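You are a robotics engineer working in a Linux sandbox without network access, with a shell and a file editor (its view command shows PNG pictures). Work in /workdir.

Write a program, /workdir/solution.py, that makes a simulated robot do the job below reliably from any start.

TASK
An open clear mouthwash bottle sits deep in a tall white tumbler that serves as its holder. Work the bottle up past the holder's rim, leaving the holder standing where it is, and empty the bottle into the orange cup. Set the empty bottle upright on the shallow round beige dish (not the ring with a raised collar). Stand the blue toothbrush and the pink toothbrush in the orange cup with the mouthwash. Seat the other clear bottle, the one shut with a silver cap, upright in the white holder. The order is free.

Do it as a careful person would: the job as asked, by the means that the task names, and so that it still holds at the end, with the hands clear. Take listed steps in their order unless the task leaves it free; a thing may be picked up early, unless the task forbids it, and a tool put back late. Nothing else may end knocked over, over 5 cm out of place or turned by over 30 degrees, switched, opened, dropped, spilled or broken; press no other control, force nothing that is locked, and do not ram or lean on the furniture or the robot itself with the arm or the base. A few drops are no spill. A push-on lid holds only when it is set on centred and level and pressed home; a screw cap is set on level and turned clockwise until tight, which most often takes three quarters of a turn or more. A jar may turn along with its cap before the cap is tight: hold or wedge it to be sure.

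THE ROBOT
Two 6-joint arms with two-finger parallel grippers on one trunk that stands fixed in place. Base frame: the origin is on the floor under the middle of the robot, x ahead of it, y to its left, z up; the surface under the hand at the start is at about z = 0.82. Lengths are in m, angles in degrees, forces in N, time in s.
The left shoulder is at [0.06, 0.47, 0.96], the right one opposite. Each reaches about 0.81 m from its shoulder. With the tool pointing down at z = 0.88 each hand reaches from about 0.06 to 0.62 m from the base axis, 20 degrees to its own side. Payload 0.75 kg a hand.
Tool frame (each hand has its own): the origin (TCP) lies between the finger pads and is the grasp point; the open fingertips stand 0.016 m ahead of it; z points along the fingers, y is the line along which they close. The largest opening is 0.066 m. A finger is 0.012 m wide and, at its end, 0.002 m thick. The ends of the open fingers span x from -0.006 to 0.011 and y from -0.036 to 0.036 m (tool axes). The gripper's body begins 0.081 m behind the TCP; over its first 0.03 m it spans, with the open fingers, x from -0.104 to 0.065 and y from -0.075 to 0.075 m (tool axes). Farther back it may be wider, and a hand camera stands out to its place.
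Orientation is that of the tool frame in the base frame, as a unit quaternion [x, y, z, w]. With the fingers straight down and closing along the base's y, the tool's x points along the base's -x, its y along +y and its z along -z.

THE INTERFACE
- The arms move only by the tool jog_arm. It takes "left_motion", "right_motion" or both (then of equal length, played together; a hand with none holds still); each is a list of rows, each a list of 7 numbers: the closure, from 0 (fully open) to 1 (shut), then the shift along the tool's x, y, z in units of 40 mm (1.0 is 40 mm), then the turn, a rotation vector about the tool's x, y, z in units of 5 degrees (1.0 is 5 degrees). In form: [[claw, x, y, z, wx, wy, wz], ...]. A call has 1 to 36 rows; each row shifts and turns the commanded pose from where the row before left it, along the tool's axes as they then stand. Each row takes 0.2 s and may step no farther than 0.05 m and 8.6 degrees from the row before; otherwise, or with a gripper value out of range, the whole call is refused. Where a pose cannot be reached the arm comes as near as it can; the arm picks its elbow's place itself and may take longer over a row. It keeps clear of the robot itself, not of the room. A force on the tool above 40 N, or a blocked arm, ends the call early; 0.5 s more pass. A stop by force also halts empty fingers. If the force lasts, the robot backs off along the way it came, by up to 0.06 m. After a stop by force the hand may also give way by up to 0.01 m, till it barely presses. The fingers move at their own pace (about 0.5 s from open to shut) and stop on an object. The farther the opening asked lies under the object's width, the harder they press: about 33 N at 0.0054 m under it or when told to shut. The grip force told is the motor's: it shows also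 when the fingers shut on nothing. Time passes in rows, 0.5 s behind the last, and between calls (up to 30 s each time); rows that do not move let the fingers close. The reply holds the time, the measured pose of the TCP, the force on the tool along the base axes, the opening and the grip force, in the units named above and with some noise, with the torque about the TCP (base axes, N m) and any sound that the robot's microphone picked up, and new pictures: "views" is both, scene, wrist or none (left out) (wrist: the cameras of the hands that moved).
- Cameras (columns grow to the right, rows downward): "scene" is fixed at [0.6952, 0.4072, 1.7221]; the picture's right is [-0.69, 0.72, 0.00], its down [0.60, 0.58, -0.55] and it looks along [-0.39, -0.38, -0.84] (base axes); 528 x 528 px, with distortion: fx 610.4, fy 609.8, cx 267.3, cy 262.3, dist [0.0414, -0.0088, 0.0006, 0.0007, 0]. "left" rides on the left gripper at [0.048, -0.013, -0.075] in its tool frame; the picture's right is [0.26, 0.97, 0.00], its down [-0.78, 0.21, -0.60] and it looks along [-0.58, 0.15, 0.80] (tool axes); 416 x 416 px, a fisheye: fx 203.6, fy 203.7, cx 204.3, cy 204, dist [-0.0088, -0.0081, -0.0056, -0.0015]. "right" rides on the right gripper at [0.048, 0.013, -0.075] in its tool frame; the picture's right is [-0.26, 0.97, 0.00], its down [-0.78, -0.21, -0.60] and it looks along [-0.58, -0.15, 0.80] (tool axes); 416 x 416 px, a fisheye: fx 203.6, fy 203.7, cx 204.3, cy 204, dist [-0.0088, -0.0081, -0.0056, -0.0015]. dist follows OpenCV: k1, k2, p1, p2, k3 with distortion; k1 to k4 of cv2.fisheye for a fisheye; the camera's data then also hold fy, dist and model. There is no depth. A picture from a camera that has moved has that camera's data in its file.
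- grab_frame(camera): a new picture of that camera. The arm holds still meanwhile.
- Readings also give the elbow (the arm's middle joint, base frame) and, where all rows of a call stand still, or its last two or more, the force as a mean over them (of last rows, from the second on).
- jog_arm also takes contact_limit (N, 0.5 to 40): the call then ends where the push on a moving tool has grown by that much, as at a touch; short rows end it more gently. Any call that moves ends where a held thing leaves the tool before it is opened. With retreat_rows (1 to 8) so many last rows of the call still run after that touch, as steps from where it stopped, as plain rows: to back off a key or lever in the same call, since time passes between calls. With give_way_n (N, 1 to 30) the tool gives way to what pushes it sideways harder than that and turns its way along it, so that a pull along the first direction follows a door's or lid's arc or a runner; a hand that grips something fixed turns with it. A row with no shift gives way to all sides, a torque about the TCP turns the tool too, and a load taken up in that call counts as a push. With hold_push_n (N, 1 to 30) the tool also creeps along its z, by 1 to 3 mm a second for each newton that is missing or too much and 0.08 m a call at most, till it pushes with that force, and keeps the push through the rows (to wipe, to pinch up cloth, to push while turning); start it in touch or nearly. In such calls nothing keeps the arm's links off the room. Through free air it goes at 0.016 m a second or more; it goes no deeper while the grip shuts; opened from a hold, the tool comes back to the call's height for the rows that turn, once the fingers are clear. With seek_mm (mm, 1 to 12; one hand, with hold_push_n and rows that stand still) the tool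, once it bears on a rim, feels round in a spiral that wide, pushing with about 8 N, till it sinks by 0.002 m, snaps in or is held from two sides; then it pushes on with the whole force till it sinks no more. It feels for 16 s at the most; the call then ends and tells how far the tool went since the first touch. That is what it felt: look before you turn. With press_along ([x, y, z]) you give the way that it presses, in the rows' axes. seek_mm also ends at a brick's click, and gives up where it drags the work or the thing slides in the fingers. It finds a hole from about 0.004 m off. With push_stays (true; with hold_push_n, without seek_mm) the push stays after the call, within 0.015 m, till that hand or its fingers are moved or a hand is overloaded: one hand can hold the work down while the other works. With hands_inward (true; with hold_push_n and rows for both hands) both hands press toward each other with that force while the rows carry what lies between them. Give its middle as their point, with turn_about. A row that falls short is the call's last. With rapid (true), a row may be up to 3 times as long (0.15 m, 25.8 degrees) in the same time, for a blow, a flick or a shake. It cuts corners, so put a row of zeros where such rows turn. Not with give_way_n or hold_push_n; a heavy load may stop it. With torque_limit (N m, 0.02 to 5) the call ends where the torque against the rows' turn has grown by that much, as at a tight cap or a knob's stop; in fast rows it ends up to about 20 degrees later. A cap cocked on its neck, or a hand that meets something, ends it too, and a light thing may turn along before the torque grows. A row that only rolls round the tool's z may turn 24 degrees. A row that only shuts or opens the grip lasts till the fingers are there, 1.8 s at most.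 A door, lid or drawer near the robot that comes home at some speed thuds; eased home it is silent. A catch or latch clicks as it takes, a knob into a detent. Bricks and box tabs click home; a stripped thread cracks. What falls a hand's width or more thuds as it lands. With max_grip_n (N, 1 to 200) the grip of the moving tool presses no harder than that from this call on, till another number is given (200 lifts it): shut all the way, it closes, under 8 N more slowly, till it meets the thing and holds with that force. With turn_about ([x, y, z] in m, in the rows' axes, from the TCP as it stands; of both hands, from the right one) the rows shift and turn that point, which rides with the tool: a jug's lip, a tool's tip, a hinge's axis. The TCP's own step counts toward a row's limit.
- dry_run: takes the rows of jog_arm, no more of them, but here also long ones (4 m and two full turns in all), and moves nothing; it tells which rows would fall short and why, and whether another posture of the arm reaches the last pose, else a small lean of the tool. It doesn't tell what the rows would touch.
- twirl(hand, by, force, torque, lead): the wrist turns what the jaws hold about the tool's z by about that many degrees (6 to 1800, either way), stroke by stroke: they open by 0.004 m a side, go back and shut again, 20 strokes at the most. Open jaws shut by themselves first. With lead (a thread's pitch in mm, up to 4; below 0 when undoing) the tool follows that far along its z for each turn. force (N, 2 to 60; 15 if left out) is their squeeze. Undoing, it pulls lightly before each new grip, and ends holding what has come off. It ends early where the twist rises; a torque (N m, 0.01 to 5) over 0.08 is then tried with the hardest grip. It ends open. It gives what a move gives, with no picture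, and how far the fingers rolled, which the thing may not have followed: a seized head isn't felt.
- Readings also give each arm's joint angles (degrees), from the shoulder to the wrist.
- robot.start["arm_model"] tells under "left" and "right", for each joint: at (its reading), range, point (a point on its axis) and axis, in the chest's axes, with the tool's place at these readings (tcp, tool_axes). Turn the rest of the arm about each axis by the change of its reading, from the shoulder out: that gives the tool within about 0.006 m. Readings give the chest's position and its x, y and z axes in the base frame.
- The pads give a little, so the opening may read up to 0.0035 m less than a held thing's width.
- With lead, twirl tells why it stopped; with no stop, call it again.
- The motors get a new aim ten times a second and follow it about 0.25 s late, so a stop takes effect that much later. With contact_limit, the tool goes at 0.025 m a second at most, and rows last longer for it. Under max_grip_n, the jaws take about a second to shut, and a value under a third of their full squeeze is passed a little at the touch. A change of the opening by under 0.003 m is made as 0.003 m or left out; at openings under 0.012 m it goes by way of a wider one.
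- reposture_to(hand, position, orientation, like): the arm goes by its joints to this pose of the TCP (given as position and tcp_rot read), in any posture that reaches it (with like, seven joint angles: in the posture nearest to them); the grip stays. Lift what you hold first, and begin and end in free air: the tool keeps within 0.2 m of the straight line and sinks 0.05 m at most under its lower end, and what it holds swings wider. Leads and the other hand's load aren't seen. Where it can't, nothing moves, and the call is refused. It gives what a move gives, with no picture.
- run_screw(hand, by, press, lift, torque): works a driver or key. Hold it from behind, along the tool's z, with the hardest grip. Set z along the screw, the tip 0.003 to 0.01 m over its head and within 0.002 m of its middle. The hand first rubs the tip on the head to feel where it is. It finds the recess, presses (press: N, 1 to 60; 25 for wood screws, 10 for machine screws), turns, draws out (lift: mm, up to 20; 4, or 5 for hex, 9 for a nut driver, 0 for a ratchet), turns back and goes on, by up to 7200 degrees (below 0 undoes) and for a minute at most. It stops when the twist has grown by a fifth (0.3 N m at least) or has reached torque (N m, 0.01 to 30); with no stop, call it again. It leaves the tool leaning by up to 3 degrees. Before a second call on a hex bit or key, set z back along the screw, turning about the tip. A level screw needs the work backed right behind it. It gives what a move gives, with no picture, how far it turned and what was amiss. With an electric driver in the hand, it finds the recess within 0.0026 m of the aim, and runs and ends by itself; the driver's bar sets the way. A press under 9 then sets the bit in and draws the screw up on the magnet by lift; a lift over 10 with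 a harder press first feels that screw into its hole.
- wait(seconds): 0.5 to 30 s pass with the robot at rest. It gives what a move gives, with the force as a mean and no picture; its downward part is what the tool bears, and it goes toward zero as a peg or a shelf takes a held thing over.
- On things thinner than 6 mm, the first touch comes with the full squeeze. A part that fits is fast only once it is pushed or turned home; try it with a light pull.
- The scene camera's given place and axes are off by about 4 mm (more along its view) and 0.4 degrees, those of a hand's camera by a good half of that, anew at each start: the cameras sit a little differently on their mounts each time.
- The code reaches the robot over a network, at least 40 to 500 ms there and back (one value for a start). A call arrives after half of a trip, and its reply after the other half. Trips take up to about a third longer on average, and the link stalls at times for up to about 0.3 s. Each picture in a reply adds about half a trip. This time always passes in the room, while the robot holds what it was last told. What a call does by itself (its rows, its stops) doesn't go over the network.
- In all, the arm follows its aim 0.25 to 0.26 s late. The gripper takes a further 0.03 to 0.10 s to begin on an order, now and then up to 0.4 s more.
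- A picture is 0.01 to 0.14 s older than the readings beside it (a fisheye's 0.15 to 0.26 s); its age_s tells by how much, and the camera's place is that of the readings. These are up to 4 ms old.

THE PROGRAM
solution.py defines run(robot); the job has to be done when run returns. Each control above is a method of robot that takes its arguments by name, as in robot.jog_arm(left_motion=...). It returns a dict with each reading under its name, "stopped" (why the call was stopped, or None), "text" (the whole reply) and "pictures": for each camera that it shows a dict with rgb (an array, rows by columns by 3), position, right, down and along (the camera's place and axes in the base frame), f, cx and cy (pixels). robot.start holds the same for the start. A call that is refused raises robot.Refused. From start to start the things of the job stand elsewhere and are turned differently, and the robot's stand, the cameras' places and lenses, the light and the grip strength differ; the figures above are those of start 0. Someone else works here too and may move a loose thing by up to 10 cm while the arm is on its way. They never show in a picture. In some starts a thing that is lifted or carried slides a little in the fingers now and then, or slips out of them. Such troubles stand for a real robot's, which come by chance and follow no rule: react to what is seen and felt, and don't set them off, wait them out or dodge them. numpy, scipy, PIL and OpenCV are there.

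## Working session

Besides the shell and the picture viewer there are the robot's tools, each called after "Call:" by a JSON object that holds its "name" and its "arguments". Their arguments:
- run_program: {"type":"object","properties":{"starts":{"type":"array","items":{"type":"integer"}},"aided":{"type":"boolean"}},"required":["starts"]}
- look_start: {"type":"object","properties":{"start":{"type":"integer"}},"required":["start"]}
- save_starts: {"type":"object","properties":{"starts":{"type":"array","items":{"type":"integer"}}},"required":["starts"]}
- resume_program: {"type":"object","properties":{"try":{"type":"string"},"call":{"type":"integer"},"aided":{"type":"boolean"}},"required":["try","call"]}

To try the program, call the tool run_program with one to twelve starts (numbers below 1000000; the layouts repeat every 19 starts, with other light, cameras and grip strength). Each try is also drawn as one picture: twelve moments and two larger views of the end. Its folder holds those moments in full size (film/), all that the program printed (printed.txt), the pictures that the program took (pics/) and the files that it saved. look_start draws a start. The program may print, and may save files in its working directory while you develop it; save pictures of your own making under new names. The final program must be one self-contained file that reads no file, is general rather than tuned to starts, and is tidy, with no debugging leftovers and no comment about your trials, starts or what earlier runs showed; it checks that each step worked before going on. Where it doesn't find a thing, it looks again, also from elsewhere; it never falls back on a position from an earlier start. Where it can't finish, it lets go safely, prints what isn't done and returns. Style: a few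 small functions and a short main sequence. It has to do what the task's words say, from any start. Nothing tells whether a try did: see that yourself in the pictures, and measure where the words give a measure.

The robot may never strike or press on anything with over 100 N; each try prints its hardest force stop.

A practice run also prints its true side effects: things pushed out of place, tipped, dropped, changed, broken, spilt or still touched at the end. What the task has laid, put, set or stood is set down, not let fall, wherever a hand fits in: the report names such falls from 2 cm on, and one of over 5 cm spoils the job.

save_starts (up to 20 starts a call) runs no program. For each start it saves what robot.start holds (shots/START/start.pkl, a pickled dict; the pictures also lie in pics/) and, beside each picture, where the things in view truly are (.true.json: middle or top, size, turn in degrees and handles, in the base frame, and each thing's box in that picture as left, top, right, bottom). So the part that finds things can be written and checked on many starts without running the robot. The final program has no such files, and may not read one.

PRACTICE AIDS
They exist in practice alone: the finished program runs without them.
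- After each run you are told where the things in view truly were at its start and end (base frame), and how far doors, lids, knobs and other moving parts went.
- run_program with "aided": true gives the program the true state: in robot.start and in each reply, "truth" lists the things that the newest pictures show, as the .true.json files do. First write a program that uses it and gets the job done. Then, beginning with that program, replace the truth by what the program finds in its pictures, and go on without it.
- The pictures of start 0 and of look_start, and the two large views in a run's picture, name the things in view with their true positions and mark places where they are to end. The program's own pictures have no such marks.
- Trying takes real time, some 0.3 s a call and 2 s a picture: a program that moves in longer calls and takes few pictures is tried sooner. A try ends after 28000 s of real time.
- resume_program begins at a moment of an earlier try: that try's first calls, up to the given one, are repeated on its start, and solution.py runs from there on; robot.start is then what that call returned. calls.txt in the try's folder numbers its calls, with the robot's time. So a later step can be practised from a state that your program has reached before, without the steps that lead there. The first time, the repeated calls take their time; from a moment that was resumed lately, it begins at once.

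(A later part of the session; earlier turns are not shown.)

```bash
cd /workdir && ls && wc -l src/*.py && cat src/a_kin.py src/b_see.py
```

```text
__pycache__
ana1.py
build.sh
cal.py
core.py
dev.py
fake.py
fitfinger.py
fitshape.py
geo.py
grip.py
kin.py
lg.py
mont.py
p_tour.py
pics
plan0.py
pv.py
replay.py
runs
shots
show.py
smoke.py
solution.py
src
src_v1
start0
t1.py
t10.py
t11.py
t12.py
t13.py
t14.py
t15.py
t16.py
t17.py
t18.py
t19.py
t2.py
t20.py
t21.py
t3.py
t4.py
t5.py
t6.py
t7.py
t8.py
t9.py
tl.py
truth.py
v
vis0.py
  134 src/a_kin.py
  320 src/b_see.py
  169 src/c_arm.py
  163 src/d_plan.py
  299 src/e_job.py
   55 src/z_dev.py
 1140 total
"""Empty the mouthwash into the cup, stand the toothbrushes in it and swap the two bottles.

The arms' readings are some degrees off, so the robot first works out its joint offsets and
camera mounts from its own pictures. Everything after that is planned in the corrected frame,
and each thing is measured again from close by just before it is touched.
Lengths are in metres, angles in degrees.
"""
import itertools
from collections import Counter, namedtuple
from functools import partial

import cv2
import numpy as np
from scipy.ndimage import map_coordinates
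from scipy.spatial.transform import Rotation

TABLE = 0.82
WORK_AREA = (np.array([0.17, -0.52]), np.array([0.56, 0.44]))
BRUSH_AREA = (np.array([0.15, -0.2]), np.array([0.56, 0.52]))
UP = np.array([0.0, 0.0, 1.0])


class Trouble(Exception):
    """A step did not go as it should."""


# ---------------------------------------------------------------- kinematics

SHOULDER = {"right": np.array([0.06, -0.47, 0.96]), "left": np.array([0.06, 0.47, 0.96])}
JOINT_SIGN = {"right": np.ones(6), "left": np.array([-1, 1, 1, -1, 1, -1])}
JOINT_LOW = np.array([-175, -104, 2, -175, -105, -175])
JOINT_HIGH = np.array([175, 70, 178, 175, 126, 175])
UPPER_ARM, FOREARM, HAND_LENGTH = np.array([0.06, 0.0, 0.3]), 0.3, 0.2


def turn_y(angle):
    c, s = np.cos(np.radians(angle)), np.sin(np.radians(angle))
    return np.array([[c, 0, s], [0, 1, 0], [-s, 0, c]])


def turn_z(angle):
    c, s = np.cos(np.radians(angle)), np.sin(np.radians(angle))
    return np.array([[c, -s, 0], [s, c, 0], [0, 0, 1]])


def facing(heading, pitch, roll=0):
    """Tool axes with the fingers toward a heading, pitched down from level and then rolled."""
    return turn_z(heading) @ turn_y(90 + pitch) @ turn_z(roll)


def heading_of(vector):
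    return np.degrees(np.arctan2(vector[1], vector[0]))


def raised(pose, height):
    return pose[0] + height * UP, pose[1]


def drawn_back(pose, distance):
    return pose[0] - distance * pose[1][:, 2], pose[1]


def forward(side, q):
    """Position and axes of the tool at the joint angles q."""
    upper = turn_z(q[0]) @ turn_y(q[1])
    fore = upper @ turn_y(q[2])
    axes = fore @ turn_z(q[3]) @ turn_y(q[4]) @ turn_z(q[5])
    return SHOULDER[side] + upper @ UPPER_ARM + FOREARM * fore[:, 2] + HAND_LENGTH * axes[:, 2], axes


def postures(side, position, axes):
    """The joint angles that reach a pose, with the wrist bent down and up; none if too far."""
    wrist = position - HAND_LENGTH * axes[:, 2] - SHOULDER[side]
    span, upper = np.linalg.norm(wrist), np.linalg.norm(UPPER_ARM)
    if not 0.05 < span < upper + FOREARM:
        return []
    crank = np.arctan2(UPPER_ARM[0], UPPER_ARM[2])
    at_shoulder = np.arccos((upper ** 2 + span ** 2 - FOREARM ** 2) / (2 * upper * span))
    at_elbow = np.arccos((upper ** 2 + FOREARM ** 2 - span ** 2) / (2 * upper * FOREARM))
    arm = [heading_of(wrist), np.degrees(np.arccos(wrist[2] / span) - at_shoulder - crank),
           np.degrees(np.pi - at_elbow + crank)]
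    w = (turn_z(arm[0]) @ turn_y(arm[1] + arm[2])).T @ axes
    return [np.r_[arm, np.degrees([np.arctan2(s * w[1, 2], s * w[0, 2]), s * np.arccos(w[2, 2].clip(-1, 1)),
                                   np.arctan2(s * w[2, 1], -s * w[2, 0])])] for s in (1, -1)]


def joint_path(side, poses, q):
    """Joint angles along the poses, going on smoothly from q; None if that can't be done."""
    path = []
    for pose in poses:
        options = [p for p in postures(side, *pose) if np.abs(p - q).max() < 30]
        if not options:
            return None
        q = options[0]
        path.append(q)


def joint_room(path):
    """Least distance of a path from the joints' ends and from the straight, singular wrist."""
    path = np.atleast_2d(path)
    return min((path - JOINT_LOW).min(), (JOINT_HIGH - path).min(), np.abs(path[:, 4]).min() - 8)


def posture(side, pose):
    """The joint angles that reach a pose with the most room to spare."""
    best = max(postures(side, *pose), key=joint_room, default=None)
    if best is None or joint_room(best) < 2:
        raise Trouble(f"the {side} arm can't reach there")
    return best


def eased(count):
    """Fractions of a move that starts and ends gently."""
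    t = np.linspace(0, 1, int(np.ceil(max(count, 1))) + 1)[1:]
    return t - 0.1 * np.sin(2 * np.pi * t)


def straight(*corners, step=0.018):
    """Poses along straight lines through the corner poses, the first one left out."""
    poses = []
    for (p0, r0), (p1, r1) in zip(corners, corners[1:]):
        turn = Rotation.from_matrix(r0.T @ r1).as_rotvec()
        count = max(np.linalg.norm(p1 - p0) / step, np.degrees(np.linalg.norm(turn)) / 4)
        poses += [(p0 + t * (p1 - p0), r0 @ Rotation.from_rotvec(t * turn).as_matrix()) for t in eased(count)]
    return poses


def read_joints(reply, side):
    """The motors' angles, taken from the tool's pose, which is given more finely."""
    coarse = np.delete(reply[side + "_joint angles"], 2) * JOINT_SIGN[side]
    axes = Rotation.from_quat(reply[side + "_tcp_rot"]).as_matrix()
    fine = joint_path(side, [(np.array(reply[side + "_position"]), axes)], coarse)
    return coarse if fine is None else coarse + (fine[0] - coarse).clip(-0.3, 0.3)

# ---------------------------------------------------------------- seeing

# Round things: their parts as (colour channel, profile of radius and height above the foot).
# A profile of one point is a ring; with a negative radius it is the edge of a hole.
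BLUER, REDDER, DARKER, BRIGHT_RING, FINGER = range(5)
SHAPES = {
    "cup": [(REDDER, [(0.0314, 0.0), (0.0395, 0.090)])],
    "holder": [(BLUER, [(0.028, 0.025), (0.0362, 0.098)]), (BRIGHT_RING, [(0.0346, 0.0975)])],
    "dish": [(BLUER, [(0.044, 0.0), (0.050, 0.017)]), (BRIGHT_RING, [(0.048, 0.0155)])],
    "bottle": [(BLUER, [(-0.0103, 0.122)]), (BRIGHT_RING, [(0.012, 0.122)])],
    "capped": [(DARKER, [(0.0134, 0.125)])],
}
# Corners of an open finger's outline near its tip, and the hand cameras' mounts (tool frame).
FINGER_OUTLINE = np.array([[0.0146, 0.0447, -0.010], [0.0095, 0.033, 0.016],
                           [-0.0007, 0.033, 0.016], [-0.0125, 0.036, -0.020]])
MOUNT = {side: (np.array([0.0478, 0.0127 * s, -0.075]), turn_z(14.83 * s) @ turn_y(-36.67) @ turn_z(90))
         for side, s in (("right", 1), ("left", -1))}
# Likely size of a camera's errors: shift (m), turn (rad) and its arm's joint offsets (degrees).
ERROR_SIZE = {"scene": np.r_[[0.005] * 3, [0.006] * 3],
              "right": np.r_[[0.002] * 3, [0.003] * 3, 1.5, 1.5, 1.5, 3, 3, 3]}
ERROR_SIZE["left"] = ERROR_SIZE["right"]

SEEN = 0.55  # the share of a thing's outline that has to show

Edges = namedtuple("Edges", "points pixels normals")
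Sighting = namedtuple("Sighting", "view name foot support edges")


class View:
    """One picture, where it was taken from, and its colours as they differ from the wood."""

    def __init__(self, reply, camera, errors):
        self.camera, self.errors, self.picture = camera, errors, reply["pictures"][camera]
        self.joints = None if camera == "scene" else read_joints(reply, camera)
        self.rgb = cv2.GaussianBlur(self.picture["rgb"].astype(np.float32), (0, 0), 0.6)
        red, green, blue = cv2.split(self.rgb)
        spots = self.project(table_grid(*WORK_AREA, 0.008))
        wood = np.array([sample(plane, spots) for plane in (red, green, blue)])
        wood = wood[:, (wood[0] > 70) & (wood[0] > wood[2])]
        self.wood = np.median(wood / wood[0], axis=1) if wood.size else np.array([1, 0.88, 0.7])
        light = cv2.GaussianBlur(red, (0, 0), 8) + 30
        dark = -self.rgb.mean(axis=2) / light / 4
        ring = 1.5 * (blue - cv2.GaussianBlur(blue, (0, 0), 1.5)) / (cv2.GaussianBlur(blue, (0, 0), 6) + 30)
        planes = [(blue - self.wood[2] * red) / light, (self.wood[1] * red - green) / light, dark, ring]
        self.channels = [np.where(blind_parts(self.rgb), np.nan, plane) for plane in planes] + [dark]

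    def mount(self, errors):
        """The camera's place and axes on its hand, or in the room for the scene camera."""
        if self.joints is None:
            eye = np.array(self.picture["position"])
            axes = np.column_stack([self.picture[key] for key in ("right", "down", "along")])
        else:
            eye, axes = MOUNT[self.camera]
        return eye + errors[:3], Rotation.from_rotvec(errors[3:6]).as_matrix() @ axes

    def pose(self, errors=None):
        """The camera's place and axes in the room."""
        errors = self.errors[self.camera] if errors is None else errors
        eye, axes = self.mount(errors)
        if self.joints is None:
            return eye, axes
        position, tool = forward(self.camera, self.joints + errors[6:])
        return position + tool @ eye, tool @ axes

    def project(self, points, pose=None):
        eye, axes = pose or self.pose()
        x, y, z = np.moveaxis((points - eye) @ axes, -1, 0)
        k = self.picture["dist"]
        if self.picture["model"] == "fisheye":
            radius = np.hypot(x, y) + 1e-12
            angle = np.minimum(np.arctan2(radius, z), 1.45)
            scale = angle * np.polyval([*k[::-1], 1], angle ** 2) / radius
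            x, y = x * scale, y * scale
        else:
            x, y = x / np.maximum(z, 1e-3), y / np.maximum(z, 1e-3)
            square = np.minimum(x * x + y * y, 2)
            scale = np.polyval([k[4], k[1], k[0], 1], square)
            x, y = (x * scale + 2 * k[2] * x * y + k[3] * (square + 2 * x * x),
                    y * scale + 2 * k[3] * x * y + k[2] * (square + 2 * y * y))
        return np.stack([self.picture["cx"] + self.picture["f"] * x, self.picture["cy"] + self.picture["fy"] * y], -1)


def blind_parts(rgb):
    """The black that reaches in from the picture's edge: its corners, the fingers, the arms."""
    black = np.pad(rgb.max(axis=2) < 35, 1, constant_values=True).astype(np.uint8)
    labels = cv2.connectedComponents(black)[1]
    return cv2.dilate((labels == labels[0, 0]).astype(np.uint8), np.ones((5, 5)))[1:-1, 1:-1] > 0


def sample(plane, pixels):
    return map_coordinates(plane, [pixels[..., 1], pixels[..., 0]], order=1, cval=np.nan)


def table_grid(low, high, step, height=TABLE):
    x, y = np.meshgrid(np.arange(low[0], high[0], step), np.arange(low[1], high[1], step), indexing="ij")
    return np.stack([x, y, np.full_like(x, height)], -1)


def unit(vectors):
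    return vectors / np.linalg.norm(vectors, axis=-1, keepdims=True)


def part_outline(profile, eye):
    """Outline of a convex round part seen from eye: radius, height, angle and outward normal."""
    if len(profile) == 1:
        return np.array([(*profile[0], a, 1, 0) for a in np.linspace(0, 2 * np.pi, 36, endpoint=False)])
    corners = np.array([(0, profile[0][1]), *profile, (0, profile[-1][1])])
    sides = np.diff(corners, axis=0)
    normals = unit(sides[:, ::-1] * [1, -1])
    distance = np.hypot(eye[0], eye[1]) + 1e-9
    lean = normals[:, 1] * eye[2] - (normals * corners[:-1]).sum(axis=1)
    rows = []
    for k in range(1, len(sides)):
        angles = np.linspace(0, 2 * np.pi, int(16 + 700 * corners[k, 0]), endpoint=False)
        below, above = (normals[j, 0] * distance * np.cos(angles) + lean[j] for j in (k - 1, k))
        rim = below * above < 0
        normal = unit(np.outer(np.abs(above[rim]), normals[k - 1]) + np.outer(np.abs(below[rim]), normals[k]))
        rows += [(*corners[k], a, *n) for a, n in zip(angles[rim], normal)]
        if abs(lean[k]) < normals[k, 0] * distance:
            angle = np.arccos(-lean[k] / (normals[k, 0] * distance))
            shown = np.linalg.norm(np.cross(unit(eye), UP)) * np.linalg.norm(sides[k])
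            count = int(np.ceil(shown / 0.006))
            rows += [(*(corners[k] + (i + 0.5) / count * sides[k]), a, *normals[k])
                     for i in range(count) for a in (angle, -angle)]
    return np.array(rows)


def outline(name, eye):
    """Points (from the foot), outward normals and channels of a thing's outline seen from eye."""
    parts = [(channel, part_outline(profile, eye)) for channel, profile in SHAPES[name]]
    radius, height, angle, out, up = np.vstack([rows for _, rows in parts]).T
    angle = angle + np.arctan2(eye[1], eye[0])
    cos, sin = np.cos(angle), np.sin(angle)
    return (np.column_stack([radius * cos, radius * sin, height]), np.column_stack([out * cos, out * sin, up]),
            np.concatenate([np.full(len(rows), channel) for channel, rows in parts]))


def contrast(view, channels, inside, outside):
    """How much each outline point stands out as it should; points lie along the first axis."""
    result = np.zeros(inside.shape[:-1])
    for channel in set(channels):
        mine, plane = channels == channel, view.channels[channel]
        a, b = inside[mine], outside[mine]
        if channel == BRIGHT_RING:
            result[mine] = np.max([sample(plane, a + t * (b - a)) for t in (0.25, 0.5, 0.75)], axis=0)
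        else:
            result[mine] = sample(plane, a) - sample(plane, b)
    return np.nan_to_num(result)


def match(view, name, feet):
    """How well the picture shows the thing at each foot position of a grid."""
    pose = view.pose()
    scores = np.zeros(feet.shape[:2])
    for i, j in itertools.product(range(0, feet.shape[0], 14), range(0, feet.shape[1], 14)):
        block = feet[i:i + 14, j:j + 14]
        points, normals, channels = outline(name, pose[0] - block.mean(axis=(0, 1)))
        inside, outside = (view.project((points + gap * normals)[::2, None, None] + block, pose)
                           for gap in (-0.003, 0.003))
        scores[i:i + 14, j:j + 14] = np.tanh(contrast(view, channels[::2], inside, outside) / 0.07).mean(axis=0)
    return scores


def trace(view, points, tangents, channels, pose, reach):
    """The strongest edge within reach pixels of each outline point, and which are clear ones."""
    pixels = view.project(points, pose)
    along = unit(view.project(points + 1e-4 * tangents, pose) - pixels)
    normals = along[:, ::-1] * [-1, 1]
    steps = np.arange(-reach, reach + 0.1, 0.25)
    line = pixels[:, None] + steps[:, None] * normals[:, None]
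    strength = np.mean([contrast(view, channels, line + (k * along - normals)[:, None],
                                 line + (k * along + normals)[:, None]) for k in (-1, 0, 1)], axis=0)
    best, peak = strength.argmax(axis=1), strength.max(axis=1)
    weight = (strength - 0.7 * peak[:, None]).clip(0) * (np.abs(steps - steps[best, None]) < 1.6) + 1e-12
    shift = (weight * steps).sum(axis=1) / weight.sum(axis=1)
    clear = (peak > 0.02) & (best > 0) & (best < len(steps) - 1)
    return Edges(points[clear], (pixels + shift[:, None] * normals)[clear], normals[clear])


def misfit(view, edges, pose, foot=0):
    """Distance in pixels from each traced edge to its outline point."""
    return ((view.project(edges.points + foot, pose) - edges.pixels) * edges.normals).sum(axis=1)


def robust_fit(misses, x, likely, doubt, rounds=8):
    """The x that makes most misses (pixels) small while it stays near the likely one."""
    for _ in range(rounds):
        miss = misses(x)
        if not miss.size:
            break
        slopes = np.column_stack([misses(x + step) - miss for step in 1e-3 * np.diag(doubt)]) * 1e3
        weighted = slopes.T / (1 + (miss / max(0.6, 1.5 * np.median(np.abs(miss)))) ** 2)
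        x = x - np.linalg.solve(weighted @ slopes + np.eye(len(x)), weighted @ miss + (x - likely) / doubt) * doubt
    return x


def measure(view, name, foot, height_doubt=0.001):
    """Fit the thing's outline to the picture, starting from a foot within a few millimetres."""
    pose, first = view.pose(), foot
    pixel = np.linalg.norm(foot + 0.05 * UP - pose[0]) / view.picture["f"]
    for reach in (0.005, 0.003, 0.002):
        points, normals, channels = outline(name, pose[0] - foot)
        tangents = unit(np.cross(points + foot - pose[0], normals))
        edges = trace(view, points + foot, -tangents, channels, pose, max(round(reach / pixel), 2))
        edges = edges._replace(points=edges.points - foot)
        foot = robust_fit(lambda f: misfit(view, edges, pose, f), foot, first, [0.02, 0.02, height_doubt])
    good = np.abs(misfit(view, edges, pose, foot)) < 0.9
    return Sighting(view, name, foot, good.sum() / len(points), Edges(*(column[good] for column in edges)))


def search(views, name, low, high, height=TABLE, taken=()):
    """The foot position within a rectangle, and off the taken places, that the views agree on."""
    feet = table_grid(low, high, 0.004, height)
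    scores = np.sum([match(view, name, feet).clip(0) ** 2 for view in views], axis=0)
    for place in taken:
        scores[np.linalg.norm((feet - place)[..., :2], axis=-1) < 0.05] = -1
    return feet[np.unravel_index(scores.argmax(), scores.shape)]


def sight(view, name, near):
    """The thing as this view shows it close to a place."""
    return measure(view, name, search([view], name, near[:2] - 0.016, near[:2] + 0.017, near[2]))


def find(views, name, taken, height=TABLE):
    """The foot of a thing that at least two views show at the same place; None if there is none."""
    foot = search(views, name, *WORK_AREA, height, taken)
    feet = [s.foot[:2] for s in (measure(view, name, foot) for view in views) if s.support > SEEN]
    return np.r_[np.median(feet, axis=0), TABLE] if len(feet) >= 2 else None


def holds_liquid(view, cup):
    """Whether a look from above shows a pale surface in the cup rather than its orange floor."""
    pixels = view.project(cup + [turn_z(a) @ [r, 0, 0.09] for r in (0.008, 0.016) for a in range(0, 360, 30)])
    red, _, blue = (sample(plane, pixels) for plane in cv2.split(view.rgb / view.wood))
    return np.median(blue / (red + 10)) > 0.45


def finger_edges(view):
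    """The outline of the open fingers in a hand camera's picture (points in the tool frame)."""
    rows = [(a + t * (b - a), s * (b - a)) for s in (1, -1)
            for a, b, count in zip(FINGER_OUTLINE[:-1] * [1, s, 1], FINGER_OUTLINE[1:] * [1, s, 1], (8, 3, 8))
            for t in np.linspace(0, 1, count + 2)[1:-1]]
    points, tangents = (np.array(column) for column in zip(*rows))
    errors = np.zeros(6)
    for reach in (10, 5, 2):
        edges = trace(view, points, unit(tangents), np.full(len(points), FINGER), view.mount(errors), reach)
        errors = robust_fit(lambda e: misfit(view, edges, view.mount(e)), errors, 0, 3 * ERROR_SIZE["right"][:6])
    return edges


def fit_errors(sightings, fingers, errors):
    """Put right the cameras' and joints' errors so that all sightings and finger outlines agree."""
    names = sorted({s.name for s in sightings})
    places = [np.median([s.foot[:2] for s in sightings if s.name == name], axis=0) for name in names]
    cuts = np.cumsum([len(size) for size in ERROR_SIZE.values()])

    def misses(x):
        *parts, xy = np.split(x, cuts)
        trial = dict(zip(ERROR_SIZE, parts))
        feet = {name: np.r_[place, TABLE] for name, place in zip(names, xy.reshape(-1, 2))}
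        poses = {view: view.pose(trial[view.camera]) for view in {s.view for s in sightings}}
        return np.concatenate([misfit(s.view, s.edges, poses[s.view], feet[s.name]) for s in sightings]
                              + [3 * misfit(view, edges, view.mount(trial[view.camera])) for view, edges in fingers])

    doubt = np.concatenate([*ERROR_SIZE.values(), np.ones(2 * len(names))]) / 3
    x = robust_fit(misses, np.concatenate([*errors.values(), *places]), np.r_[np.zeros(cuts[-1]), np.ravel(places)],
                   doubt, rounds=15)
    errors.update(zip(ERROR_SIZE, np.split(x, cuts)))
    return {name: np.r_[place, TABLE] for name, place in zip(names, x[cuts[-1]:].reshape(-1, 2))}


def calibrate(views, errors):
    """Work out the errors, first by the cup, which each view finds alone, then by all round things."""
    fingers = [(view, finger_edges(view)) for view in views if view.camera != "scene"]
    sightings = [measure(view, "cup", search([view], "cup", *WORK_AREA), 0.02) for view in views]
    fit_errors([s for s in sightings if s.support > SEEN], fingers, errors)
    feet = {name: search(views, name, *WORK_AREA) for name in ("cup", "holder", "dish")}
    for _ in range(2):
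        sightings = [measure(view, name, foot, 0.003) for view in views for name, foot in feet.items()]
        sightings = [s for s in sightings if s.support > SEEN]
        feet = fit_errors(sightings, fingers, errors)
    seen = Counter(s.view.camera for s in sightings)
    if min(seen["left"], seen["right"]) < 6:
        raise Trouble("the pictures of the table don't agree")


def tint(view, colour, points):
    """How much the picture shows a toothbrush's colour at points in the room."""
    pixels = view.project(points)
    red, green, blue = (np.log(np.nan_to_num(sample(plane, pixels)) + 12) for plane in cv2.split(view.rgb / view.wood))
    if colour == "blue":
        return blue - (red + green) / 2 - 0.25
    return np.minimum(np.minimum(red, blue) - green, red - blue + 0.33)


def find_lying_brush(view, colour):
    """The end of a lying toothbrush's handle and its direction toward the head; None if unseen."""
    grid = table_grid(*BRUSH_AREA, 0.001, TABLE + 0.005)
    shade = cv2.GaussianBlur(tint(view, colour, grid), (0, 0), 1)
    count, labels, stats, _ = cv2.connectedComponentsWithStats((shade > 0.12).astype(np.uint8))
    for label in sorted(range(1, count), key=lambda k: -stats[k, cv2.CC_STAT_AREA])[:12]:
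        points, weights = grid[labels == label], shade[labels == label] - 0.1
        middle = np.average(points, axis=0, weights=weights)
        spreads, directions = np.linalg.eigh((points - middle).T * weights @ (points - middle) / weights.sum())
        along = (points - middle) @ directions[:, 2]
        if 0.125 < np.ptp(along) < 0.175 and spreads[1] < 0.0045 ** 2:
            way = np.sign(along.max() + along.min())  # the thick handle outweighs the thin neck
            return middle + way * (way * along).min() * directions[:, 2], way * directions[:, 2]
    return None


def find_standing_brush(view, colour, cup):
    """Points along a toothbrush that leans in the cup, taken from the cup's foot; None if unseen."""
    ends, rims = np.array([(turn_z(lean + skew) @ [-0.024, 0, 0.008], turn_z(lean) @ [0.033, 0, 0.092])
                           for lean in range(0, 360, 2) for skew in range(-80, 81, 8)]).swapaxes(0, 1)
    shafts = ends + np.linspace(0, 0.145, 30)[:, None, None] * unit(rims - ends)
    shown = (tint(view, colour, cup + shafts[14:]) / 0.2).clip(0, 1).mean(axis=0)
    return shafts[:, shown.argmax()] if shown.max() > 0.6 else None
```

```bash
cd /workdir && cat src/c_arm.py src/d_plan.py
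```

```text
# ---------------------------------------------------------------- moving

FRICTION = np.array([0.12, 0.45, 0.33, 0.2, 0.28, 0.15])  # how far an unloaded joint trails its aim
SAG_PER_NM = np.array([0.0, 0.165, 0.085, 0.8, 0.27, 0.8])
PARKED = np.array([0.0, -15, 95, 0, 75, 0])


def sag(side, q):
    """How far each joint gives under the arm's own weight."""
    def energy(angles):
        position, axes = forward(side, angles)
        return 8.0 * (turn_y(angles[1]) @ UPPER_ARM)[2] + 14.0 * position[2] - 8.9 * HAND_LENGTH * axes[2, 2]

    return SAG_PER_NM * np.array([energy(q) - energy(q + step) for step in np.eye(6)]) / np.radians(1)


class Arm:
    """One arm, steered by its true joint angles."""

    def __init__(self, robot, side, errors):
        self.robot, self.side, self.errors = robot, side, errors
        self.closure, self.held_width, self.taken_at = 0.0, None, None
        self.lead, self.trim = np.zeros(6), np.zeros(6)
        self.note(robot.start)
        self.aim, self.sent = self.joints, forward(side, self.read)

    def note(self, reply):
        self.reply, self.read = reply, read_joints(reply, self.side)

    @property
    def joints(self):
        return self.read + self.errors[self.side][6:]

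    @property
    def pose(self):
        return forward(self.side, self.joints)

    @property
    def target(self):
        return forward(self.side, self.aim)

    @property
    def width(self):
        return self.reply[self.side + "_width"]

    def order(self, q):
        """The joint angles to ask for so that the arm comes to q."""
        self.lead = np.clip(self.lead + 10 * (q - self.aim), -1, 1)
        self.aim, give = q, sag(self.side, q)
        return q - self.errors[self.side][6:] - give + self.lead * (FRICTION + np.abs(give) / 2) + self.trim

    def travel(self, q):
        """Go through free air to the joint angles q."""
        start, self.trim = self.aim, np.zeros(6)
        asked = self.order(q)
        position, axes = forward(self.side, asked)
        try:
            self.note(self.robot.reposture_to(
                hand=self.side, position=position.tolist(), orientation=Rotation.from_matrix(axes).as_quat().tolist(),
                like=np.insert(asked * JOINT_SIGN[self.side], 2, 0).tolist()))
            self.sent = position, axes
        except self.robot.Refused:
            self.aim = start
            self.follow(start + np.outer(eased(np.abs(q - start).max() / 4), q - start))
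        self.check()

    def follow(self, path, views="none"):
        """Jog along a path of joint angles."""
        rows = []
        for q in path:
            (p0, r0), (p1, r1) = self.sent, forward(self.side, self.order(q))
            turn = Rotation.from_matrix(r0.T @ r1).as_rotvec()
            count = int(max(np.linalg.norm(p1 - p0) / 0.045, np.degrees(np.linalg.norm(turn)) / 8)) + 1
            for k in range(count):
                axes = r0 @ Rotation.from_rotvec(turn * k / count).as_matrix()
                rows.append([self.closure, *(axes.T @ (p1 - p0) / count / 0.04), *(np.degrees(turn) / count / 5)])
            self.sent = p1, r1
        for chunk in np.array_split(np.array(rows), (len(rows) + 35) // 36):
            self.note(self.robot.jog_arm(**{self.side + "_motion": chunk.tolist()}, views=views))
            self.check()

    def check(self):
        """Raise if the last call was cut short or the fingers have lost what they held."""
        lost = self.held_width is not None and abs(self.width - self.held_width) > 0.005
        if lost:
            self.held_width = None
        if self.reply["stopped"] or any("out of reach" in key for key in self.reply):
            self.aim, self.sent, self.lead = self.joints, forward(self.side, self.read), np.zeros(6)
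            raise Trouble(f"the {self.side} arm was stopped: {self.reply['stopped'] or 'out of reach'}")
        if lost:
            raise Trouble(f"the {self.side} hand lost its hold")

    def settle(self, within=0.0025):
        """Take out what is left between the aim and the readings."""
        goal = self.aim
        for _ in range(3):
            if np.linalg.norm(self.target[0] - self.pose[0]) < within:
                return
            miss = goal - self.joints
            self.trim = np.clip(self.trim + miss * np.where(miss * self.lead > 0, 0.9, 0.3), -1, 1)
            self.aim = self.joints
            self.follow([goal] * 2)

    def move(self, *corners, step=0.018):
        """Go along straight lines through the corner poses."""
        path = joint_path(self.side, straight(self.target, *corners, step=step), self.aim)
        if path is None or joint_room(path) < 0:
            raise Trouble(f"the {self.side} arm can't go that way")
        self.follow(path)

    def grip(self, width):
        """Shut the fingers on a thing that should be about this wide; tell whether it is."""
        self.closure = 1.0
        self.follow([self.aim] * 2)
        if abs(self.width - width) < 0.003:
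            self.held_width, self.taken_at = self.width, self.aim
        return self.held_width is not None

    def release(self, closure=0.0):
        self.closure, self.held_width = closure, None
        self.follow([self.aim] * 2)

    def touch_down(self, pose, above, step=0.003):
        """Sink from above a pose in small steps till the hand no longer follows, then stop pushing."""
        self.move(raised(pose, above + 0.015), step=0.012)
        self.settle()
        self.move(raised(pose, above), step=0.006)
        for height in np.arange(above, -0.012, -step) - step:
            before = self.pose[0][2]
            self.move(raised(pose, height))
            if before - self.pose[0][2] < 0.3 * step and self.pose[0][2] - self.target[0][2] > step:
                self.follow([self.joints])
                return
        raise Trouble(f"the {self.side} hand found nothing to rest on")

    def back_off(self):
        """Open the fingers unless they hold something, and rise clear of the things."""
        if not self.held_width:
            self.release()
        for _ in range(7):
            path = joint_path(self.side, straight(self.target, raised(self.target, 0.04), step=0.01), self.aim)
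            if self.target[0][2] > TABLE + 0.26 or path is None or joint_room(path) < 0:
                return
            self.follow(path)

    def put_back(self):
        """Set what is held down where it was taken."""
        pose = forward(self.side, self.taken_at)
        self.travel(joint_path(self.side, straight(pose, raised(pose, 0.14)), self.taken_at)[-1])
        self.touch_down(pose, 0.012, step=0.002)
        self.release(max(0.6 - self.held_width / 0.04, 0))
        self.move(raised(self.target, 0.03), step=0.01)

    def look(self):
        self.follow([self.aim], views="wrist")
        return View(self.reply, self.side, self.errors)


def viewpoint(side, target, distance, pitch, swing=0, roll=0):
    """Joint angles that show the target above the fingers; swing turns the hand off the arm's plane."""
    for pitch in range(pitch, 30, -5):
        axes = facing(heading_of(target - SHOULDER[side]) + swing, pitch, roll)
        position = target - axes @ (MOUNT[side][0] + distance * np.array([-0.2, 0, 0.98]))
        for q in postures(side, position, axes):
            if joint_room(q) > 4:
                return q
    raise Trouble(f"the {side} hand can't look there")


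# ---------------------------------------------------------------- planning

def box(*spans):
    """Points that fill a box."""
    return np.array(list(itertools.product(*(np.linspace(a, b, int((b - a) / 0.022) + 2) for a, b in spans))))


# The gripper's rail, its two camera housings, the wrist and the open fingers (tool frame).
HAND = np.vstack([box((-0.035, 0.035), (-0.075, 0.075), (-0.105, -0.081)),
                  box((-0.104, -0.05), (-0.024, 0.024), (-0.125, -0.081)),
                  box((0.04, 0.065), (-0.03, 0.03), (-0.1, -0.075)),
                  box((-0.03, 0.03), (-0.03, 0.03), (-0.23, -0.12)),
                  box((-0.025, 0.025), (-0.07, 0.07), (-0.08, -0.06))])
FINGERS = np.array([[0.005, s * y, z] for s in (1, -1) for y, z in ((0.036, 0.016), (0.047, -0.01), (0.06, -0.035))])
PINCH = np.array([0.004, 0.0, 0.009])  # where the fingertips hold a small thing
BULK = {"cup": (0.04, 0.09), "holder": (0.037, 0.098), "dish": (0.05, 0.017),  # radius and height
        "bottle": (0.024, 0.138), "capped": (0.024, 0.126)}

# The open bottle as it is held from the side for pouring (tool frame).
SIDE_PITCH, SIDE_GRIP_HEIGHT = 10, 0.078
BOTTLE_AXIS = facing(0, SIDE_PITCH).T @ UP
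MOUTH = (BULK["bottle"][1] - SIDE_GRIP_HEIGHT) * BOTTLE_AXIS
HELD_BOTTLE = np.array([MOUTH + facing(0, SIDE_PITCH).T @ turn_z(angle) @ [radius, 0, -depth]
                        for depth, radius in ((0, 0.013), *((d, 0.024) for d in np.linspace(0.033, 0.138, 5)))
                        for angle in range(0, 360, 45)])


def posed(point, axes, held=PINCH):
    """The tool's pose that brings a point of the tool frame to a point in the room."""
    return point - axes @ held, axes


def swept(poses, points):
    return np.concatenate([position + points @ axes.T for position, axes in poses])


def crowding(poses, points, feet):
    """How near points that ride on the tool come to the things and the clutter; infinite if too near."""
    cloud = swept(poses, points)
    gaps = [cloud[:, 2] - TABLE - np.where(cloud[:, 0] > 0.5, 0.045, 0.005)]
    for name, foot in feet.items():
        radius, height = BULK[name]
        beside = np.linalg.norm((cloud - foot)[:, :2], axis=1) - radius
        gaps.append(np.hypot(beside.clip(0), (cloud[:, 2] - foot[2] - height).clip(0)))
    gaps = np.min(gaps, axis=1)
    return np.exp(-gaps / 0.015).sum() if gaps.min() > 0.005 else np.inf


def strain(path):
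    """How long a joint path is and how near it comes to the joints' ends; infinite if too near."""
    if path is None or joint_room(path) < 3:
        return np.inf
    steps = np.abs(np.diff(path, axis=0))
    return np.exp(-joint_room(path) / 7) + steps.sum() / 4000 + (steps.max() / 25) ** 2


def cheapest(options, what):
    """What follows the cost in the option that costs least."""
    cost, *best = min(options, key=lambda option: option[0], default=(np.inf,))
    if cost == np.inf:
        raise Trouble(f"there is no room to {what}")
    return best


def ways(side, corners, points, feet):
    """Cost and joint path of each posture in which the arm can go through the corner poses."""
    poses = [corners[0]] + straight(*corners, step=0.03)
    paths = [joint_path(side, poses, q) for q in postures(side, *corners[0])]
    return [(strain(path) + crowding(poses, points, feet), path) for path in paths if path is not None]


def side_grasp(foot, heading):
    """Poses to take the standing bottle from the side: high behind it, behind it, round it, lifted."""
    axes = facing(heading, SIDE_PITCH)
    grasp = foot + SIDE_GRIP_HEIGHT * UP, axes
    behind = drawn_back(grasp, 0.06)
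    return raised(behind, 0.165), behind, grasp, raised(grasp, 0.15)


def pouring(cup, heading, way):
    """Poses that tip the bottle over the cup by rolling the hand, slowly while it flows."""
    poses = []
    for roll in np.r_[0:60:4, 60:161:2]:
        axes = facing(heading, np.interp(roll, [0, 70], [SIDE_PITCH, 27]), way * roll)
        lean = axes @ BOTTLE_AXIS
        tilt = np.degrees(np.arccos(lean[2].clip(-1, 1)))
        height = np.interp(tilt, [0, 30, 55, 90, 135], [0.19, 0.135, 0.078, 0.044, 0.037])
        back = np.interp(tilt, [55, 90, 135], [0.02, 0.015, 0.003]) / max(np.linalg.norm(lean[:2]), 0.3)
        poses.append(posed(cup + (BULK["cup"][1] + height) * UP - back * lean * [1, 1, 0], axes, MOUTH))
    return poses


def pour_options(feet):
    """The ways to pour that crowd the other things least, as that cost, heading and sense of roll."""
    options = []
    for swing, way in itertools.product(range(-60, 61, 12), (1, -1)):
        heading = heading_of(feet["cup"] - SHOULDER["right"]) + swing
        poses = pouring(feet["cup"], heading, way)[::3]
        options.append((sum(crowding(poses, points, feet) for points in (HAND, FINGERS, HELD_BOTTLE)), heading, way))
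    return sorted(options)[:14]


def pours_from(q, cup, options):
    """These ways to pour, with the strain of getting there from the joint angles q added."""
    for cost, heading, way in options:
        poses = pouring(cup, heading, way)
        yield cost + strain(joint_path("right", straight(forward("right", q), poses[0]) + poses[::2], q)), heading, way


def side_grasps(foot, feet):
    """Cost, heading and joint path of each way to take the bottle from the side, or to leave it so."""
    return [(cost, heading, path) for heading in heading_of(foot - SHOULDER["right"]) + np.arange(-60, 61, 10)
            for cost, path in ways("right", side_grasp(foot, heading), np.vstack([HAND, FINGERS]), feet)
            if cost < np.inf]


def best_side_grasp(foot, feet):
    """Heading and joint path of the side grasp that also leaves a good way to pour."""
    pours = pour_options(feet)
    return cheapest([(cost + min(pours_from(path[-1], feet["cup"], pours))[0], heading, path)
                     for cost, heading, path in side_grasps(foot, feet)], "take the bottle from the side and pour")


def over(point, pitch):
    """The right hand's pose to pinch at a point from above."""
    return posed(point, facing(heading_of(point - SHOULDER["right"]), pitch))


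def carrying_pitch(*points):
    """The steepest pitch at which the right hand reaches the points and the space above them."""
    for pitch in range(75, 40, -5):
        arms = [postures("right", *over(point + lift * UP, pitch))[:1] for point in points for lift in (0, 0.145)]
        if all(q and joint_room(q) > 10 and q[0][2] > 35 for q in arms):
            return pitch
    raise Trouble("the right arm can't reach there")


BRUSH_PITCH, BRUSH_GRIP = 65, 0.088  # how the hand leans over a brush; grip's distance from its end
BRUSH_AXIS = facing(0, BRUSH_PITCH).T @ [-1, 0, 0]
BRUSH_END = np.array([0.005, 0.0, 0.011]) - BRUSH_GRIP * BRUSH_AXIS
HELD_BRUSH = np.vstack([BRUSH_END + np.outer(np.linspace(0, 0.15, 16), BRUSH_AXIS),
                        [[0.005, s * y, z] for s in (1, -1) for y, z in ((0.004, 0.014), (0.012, -0.005))]])


def brush_insertion(cup, heading, aside):
    """Poses to stand the held brush in the cup, head up: seeing the cup, over it, at its rim, on its floor."""
    axes = facing(heading, 47, 180)
    ends = (-0.15, -0.03, 0.16), (-0.005, aside, 0.175), (-0.005, aside, 0.1), (-0.014, aside, 0.011)
    return [posed(cup + turn_z(heading) @ end, axes, BRUSH_END) for end in ends]


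def best_insertion(feet, shafts):
    """Heading, sideways offset and joint path of the roomiest way to bring a brush into the cup."""
    options = []
    for swing, aside in itertools.product(range(-70, 71, 10), (-0.013, 0.013)):
        heading = heading_of(feet["cup"] - SHOULDER["left"]) + swing
        corners = brush_insertion(feet["cup"], heading, aside)
        cloud = swept(straight(*corners, step=0.008), np.vstack([HAND, HELD_BRUSH])) - feet["cup"]
        rubbing = sum(20 * np.exp(-np.linalg.norm(cloud[:, None] - shaft, axis=2).min() / 0.004) for shaft in shafts)
        options += [(cost + rubbing, heading, aside, path) for cost, path in ways("left", corners, HAND, feet)]
    return cheapest(options, "bring a brush into the cup")
```

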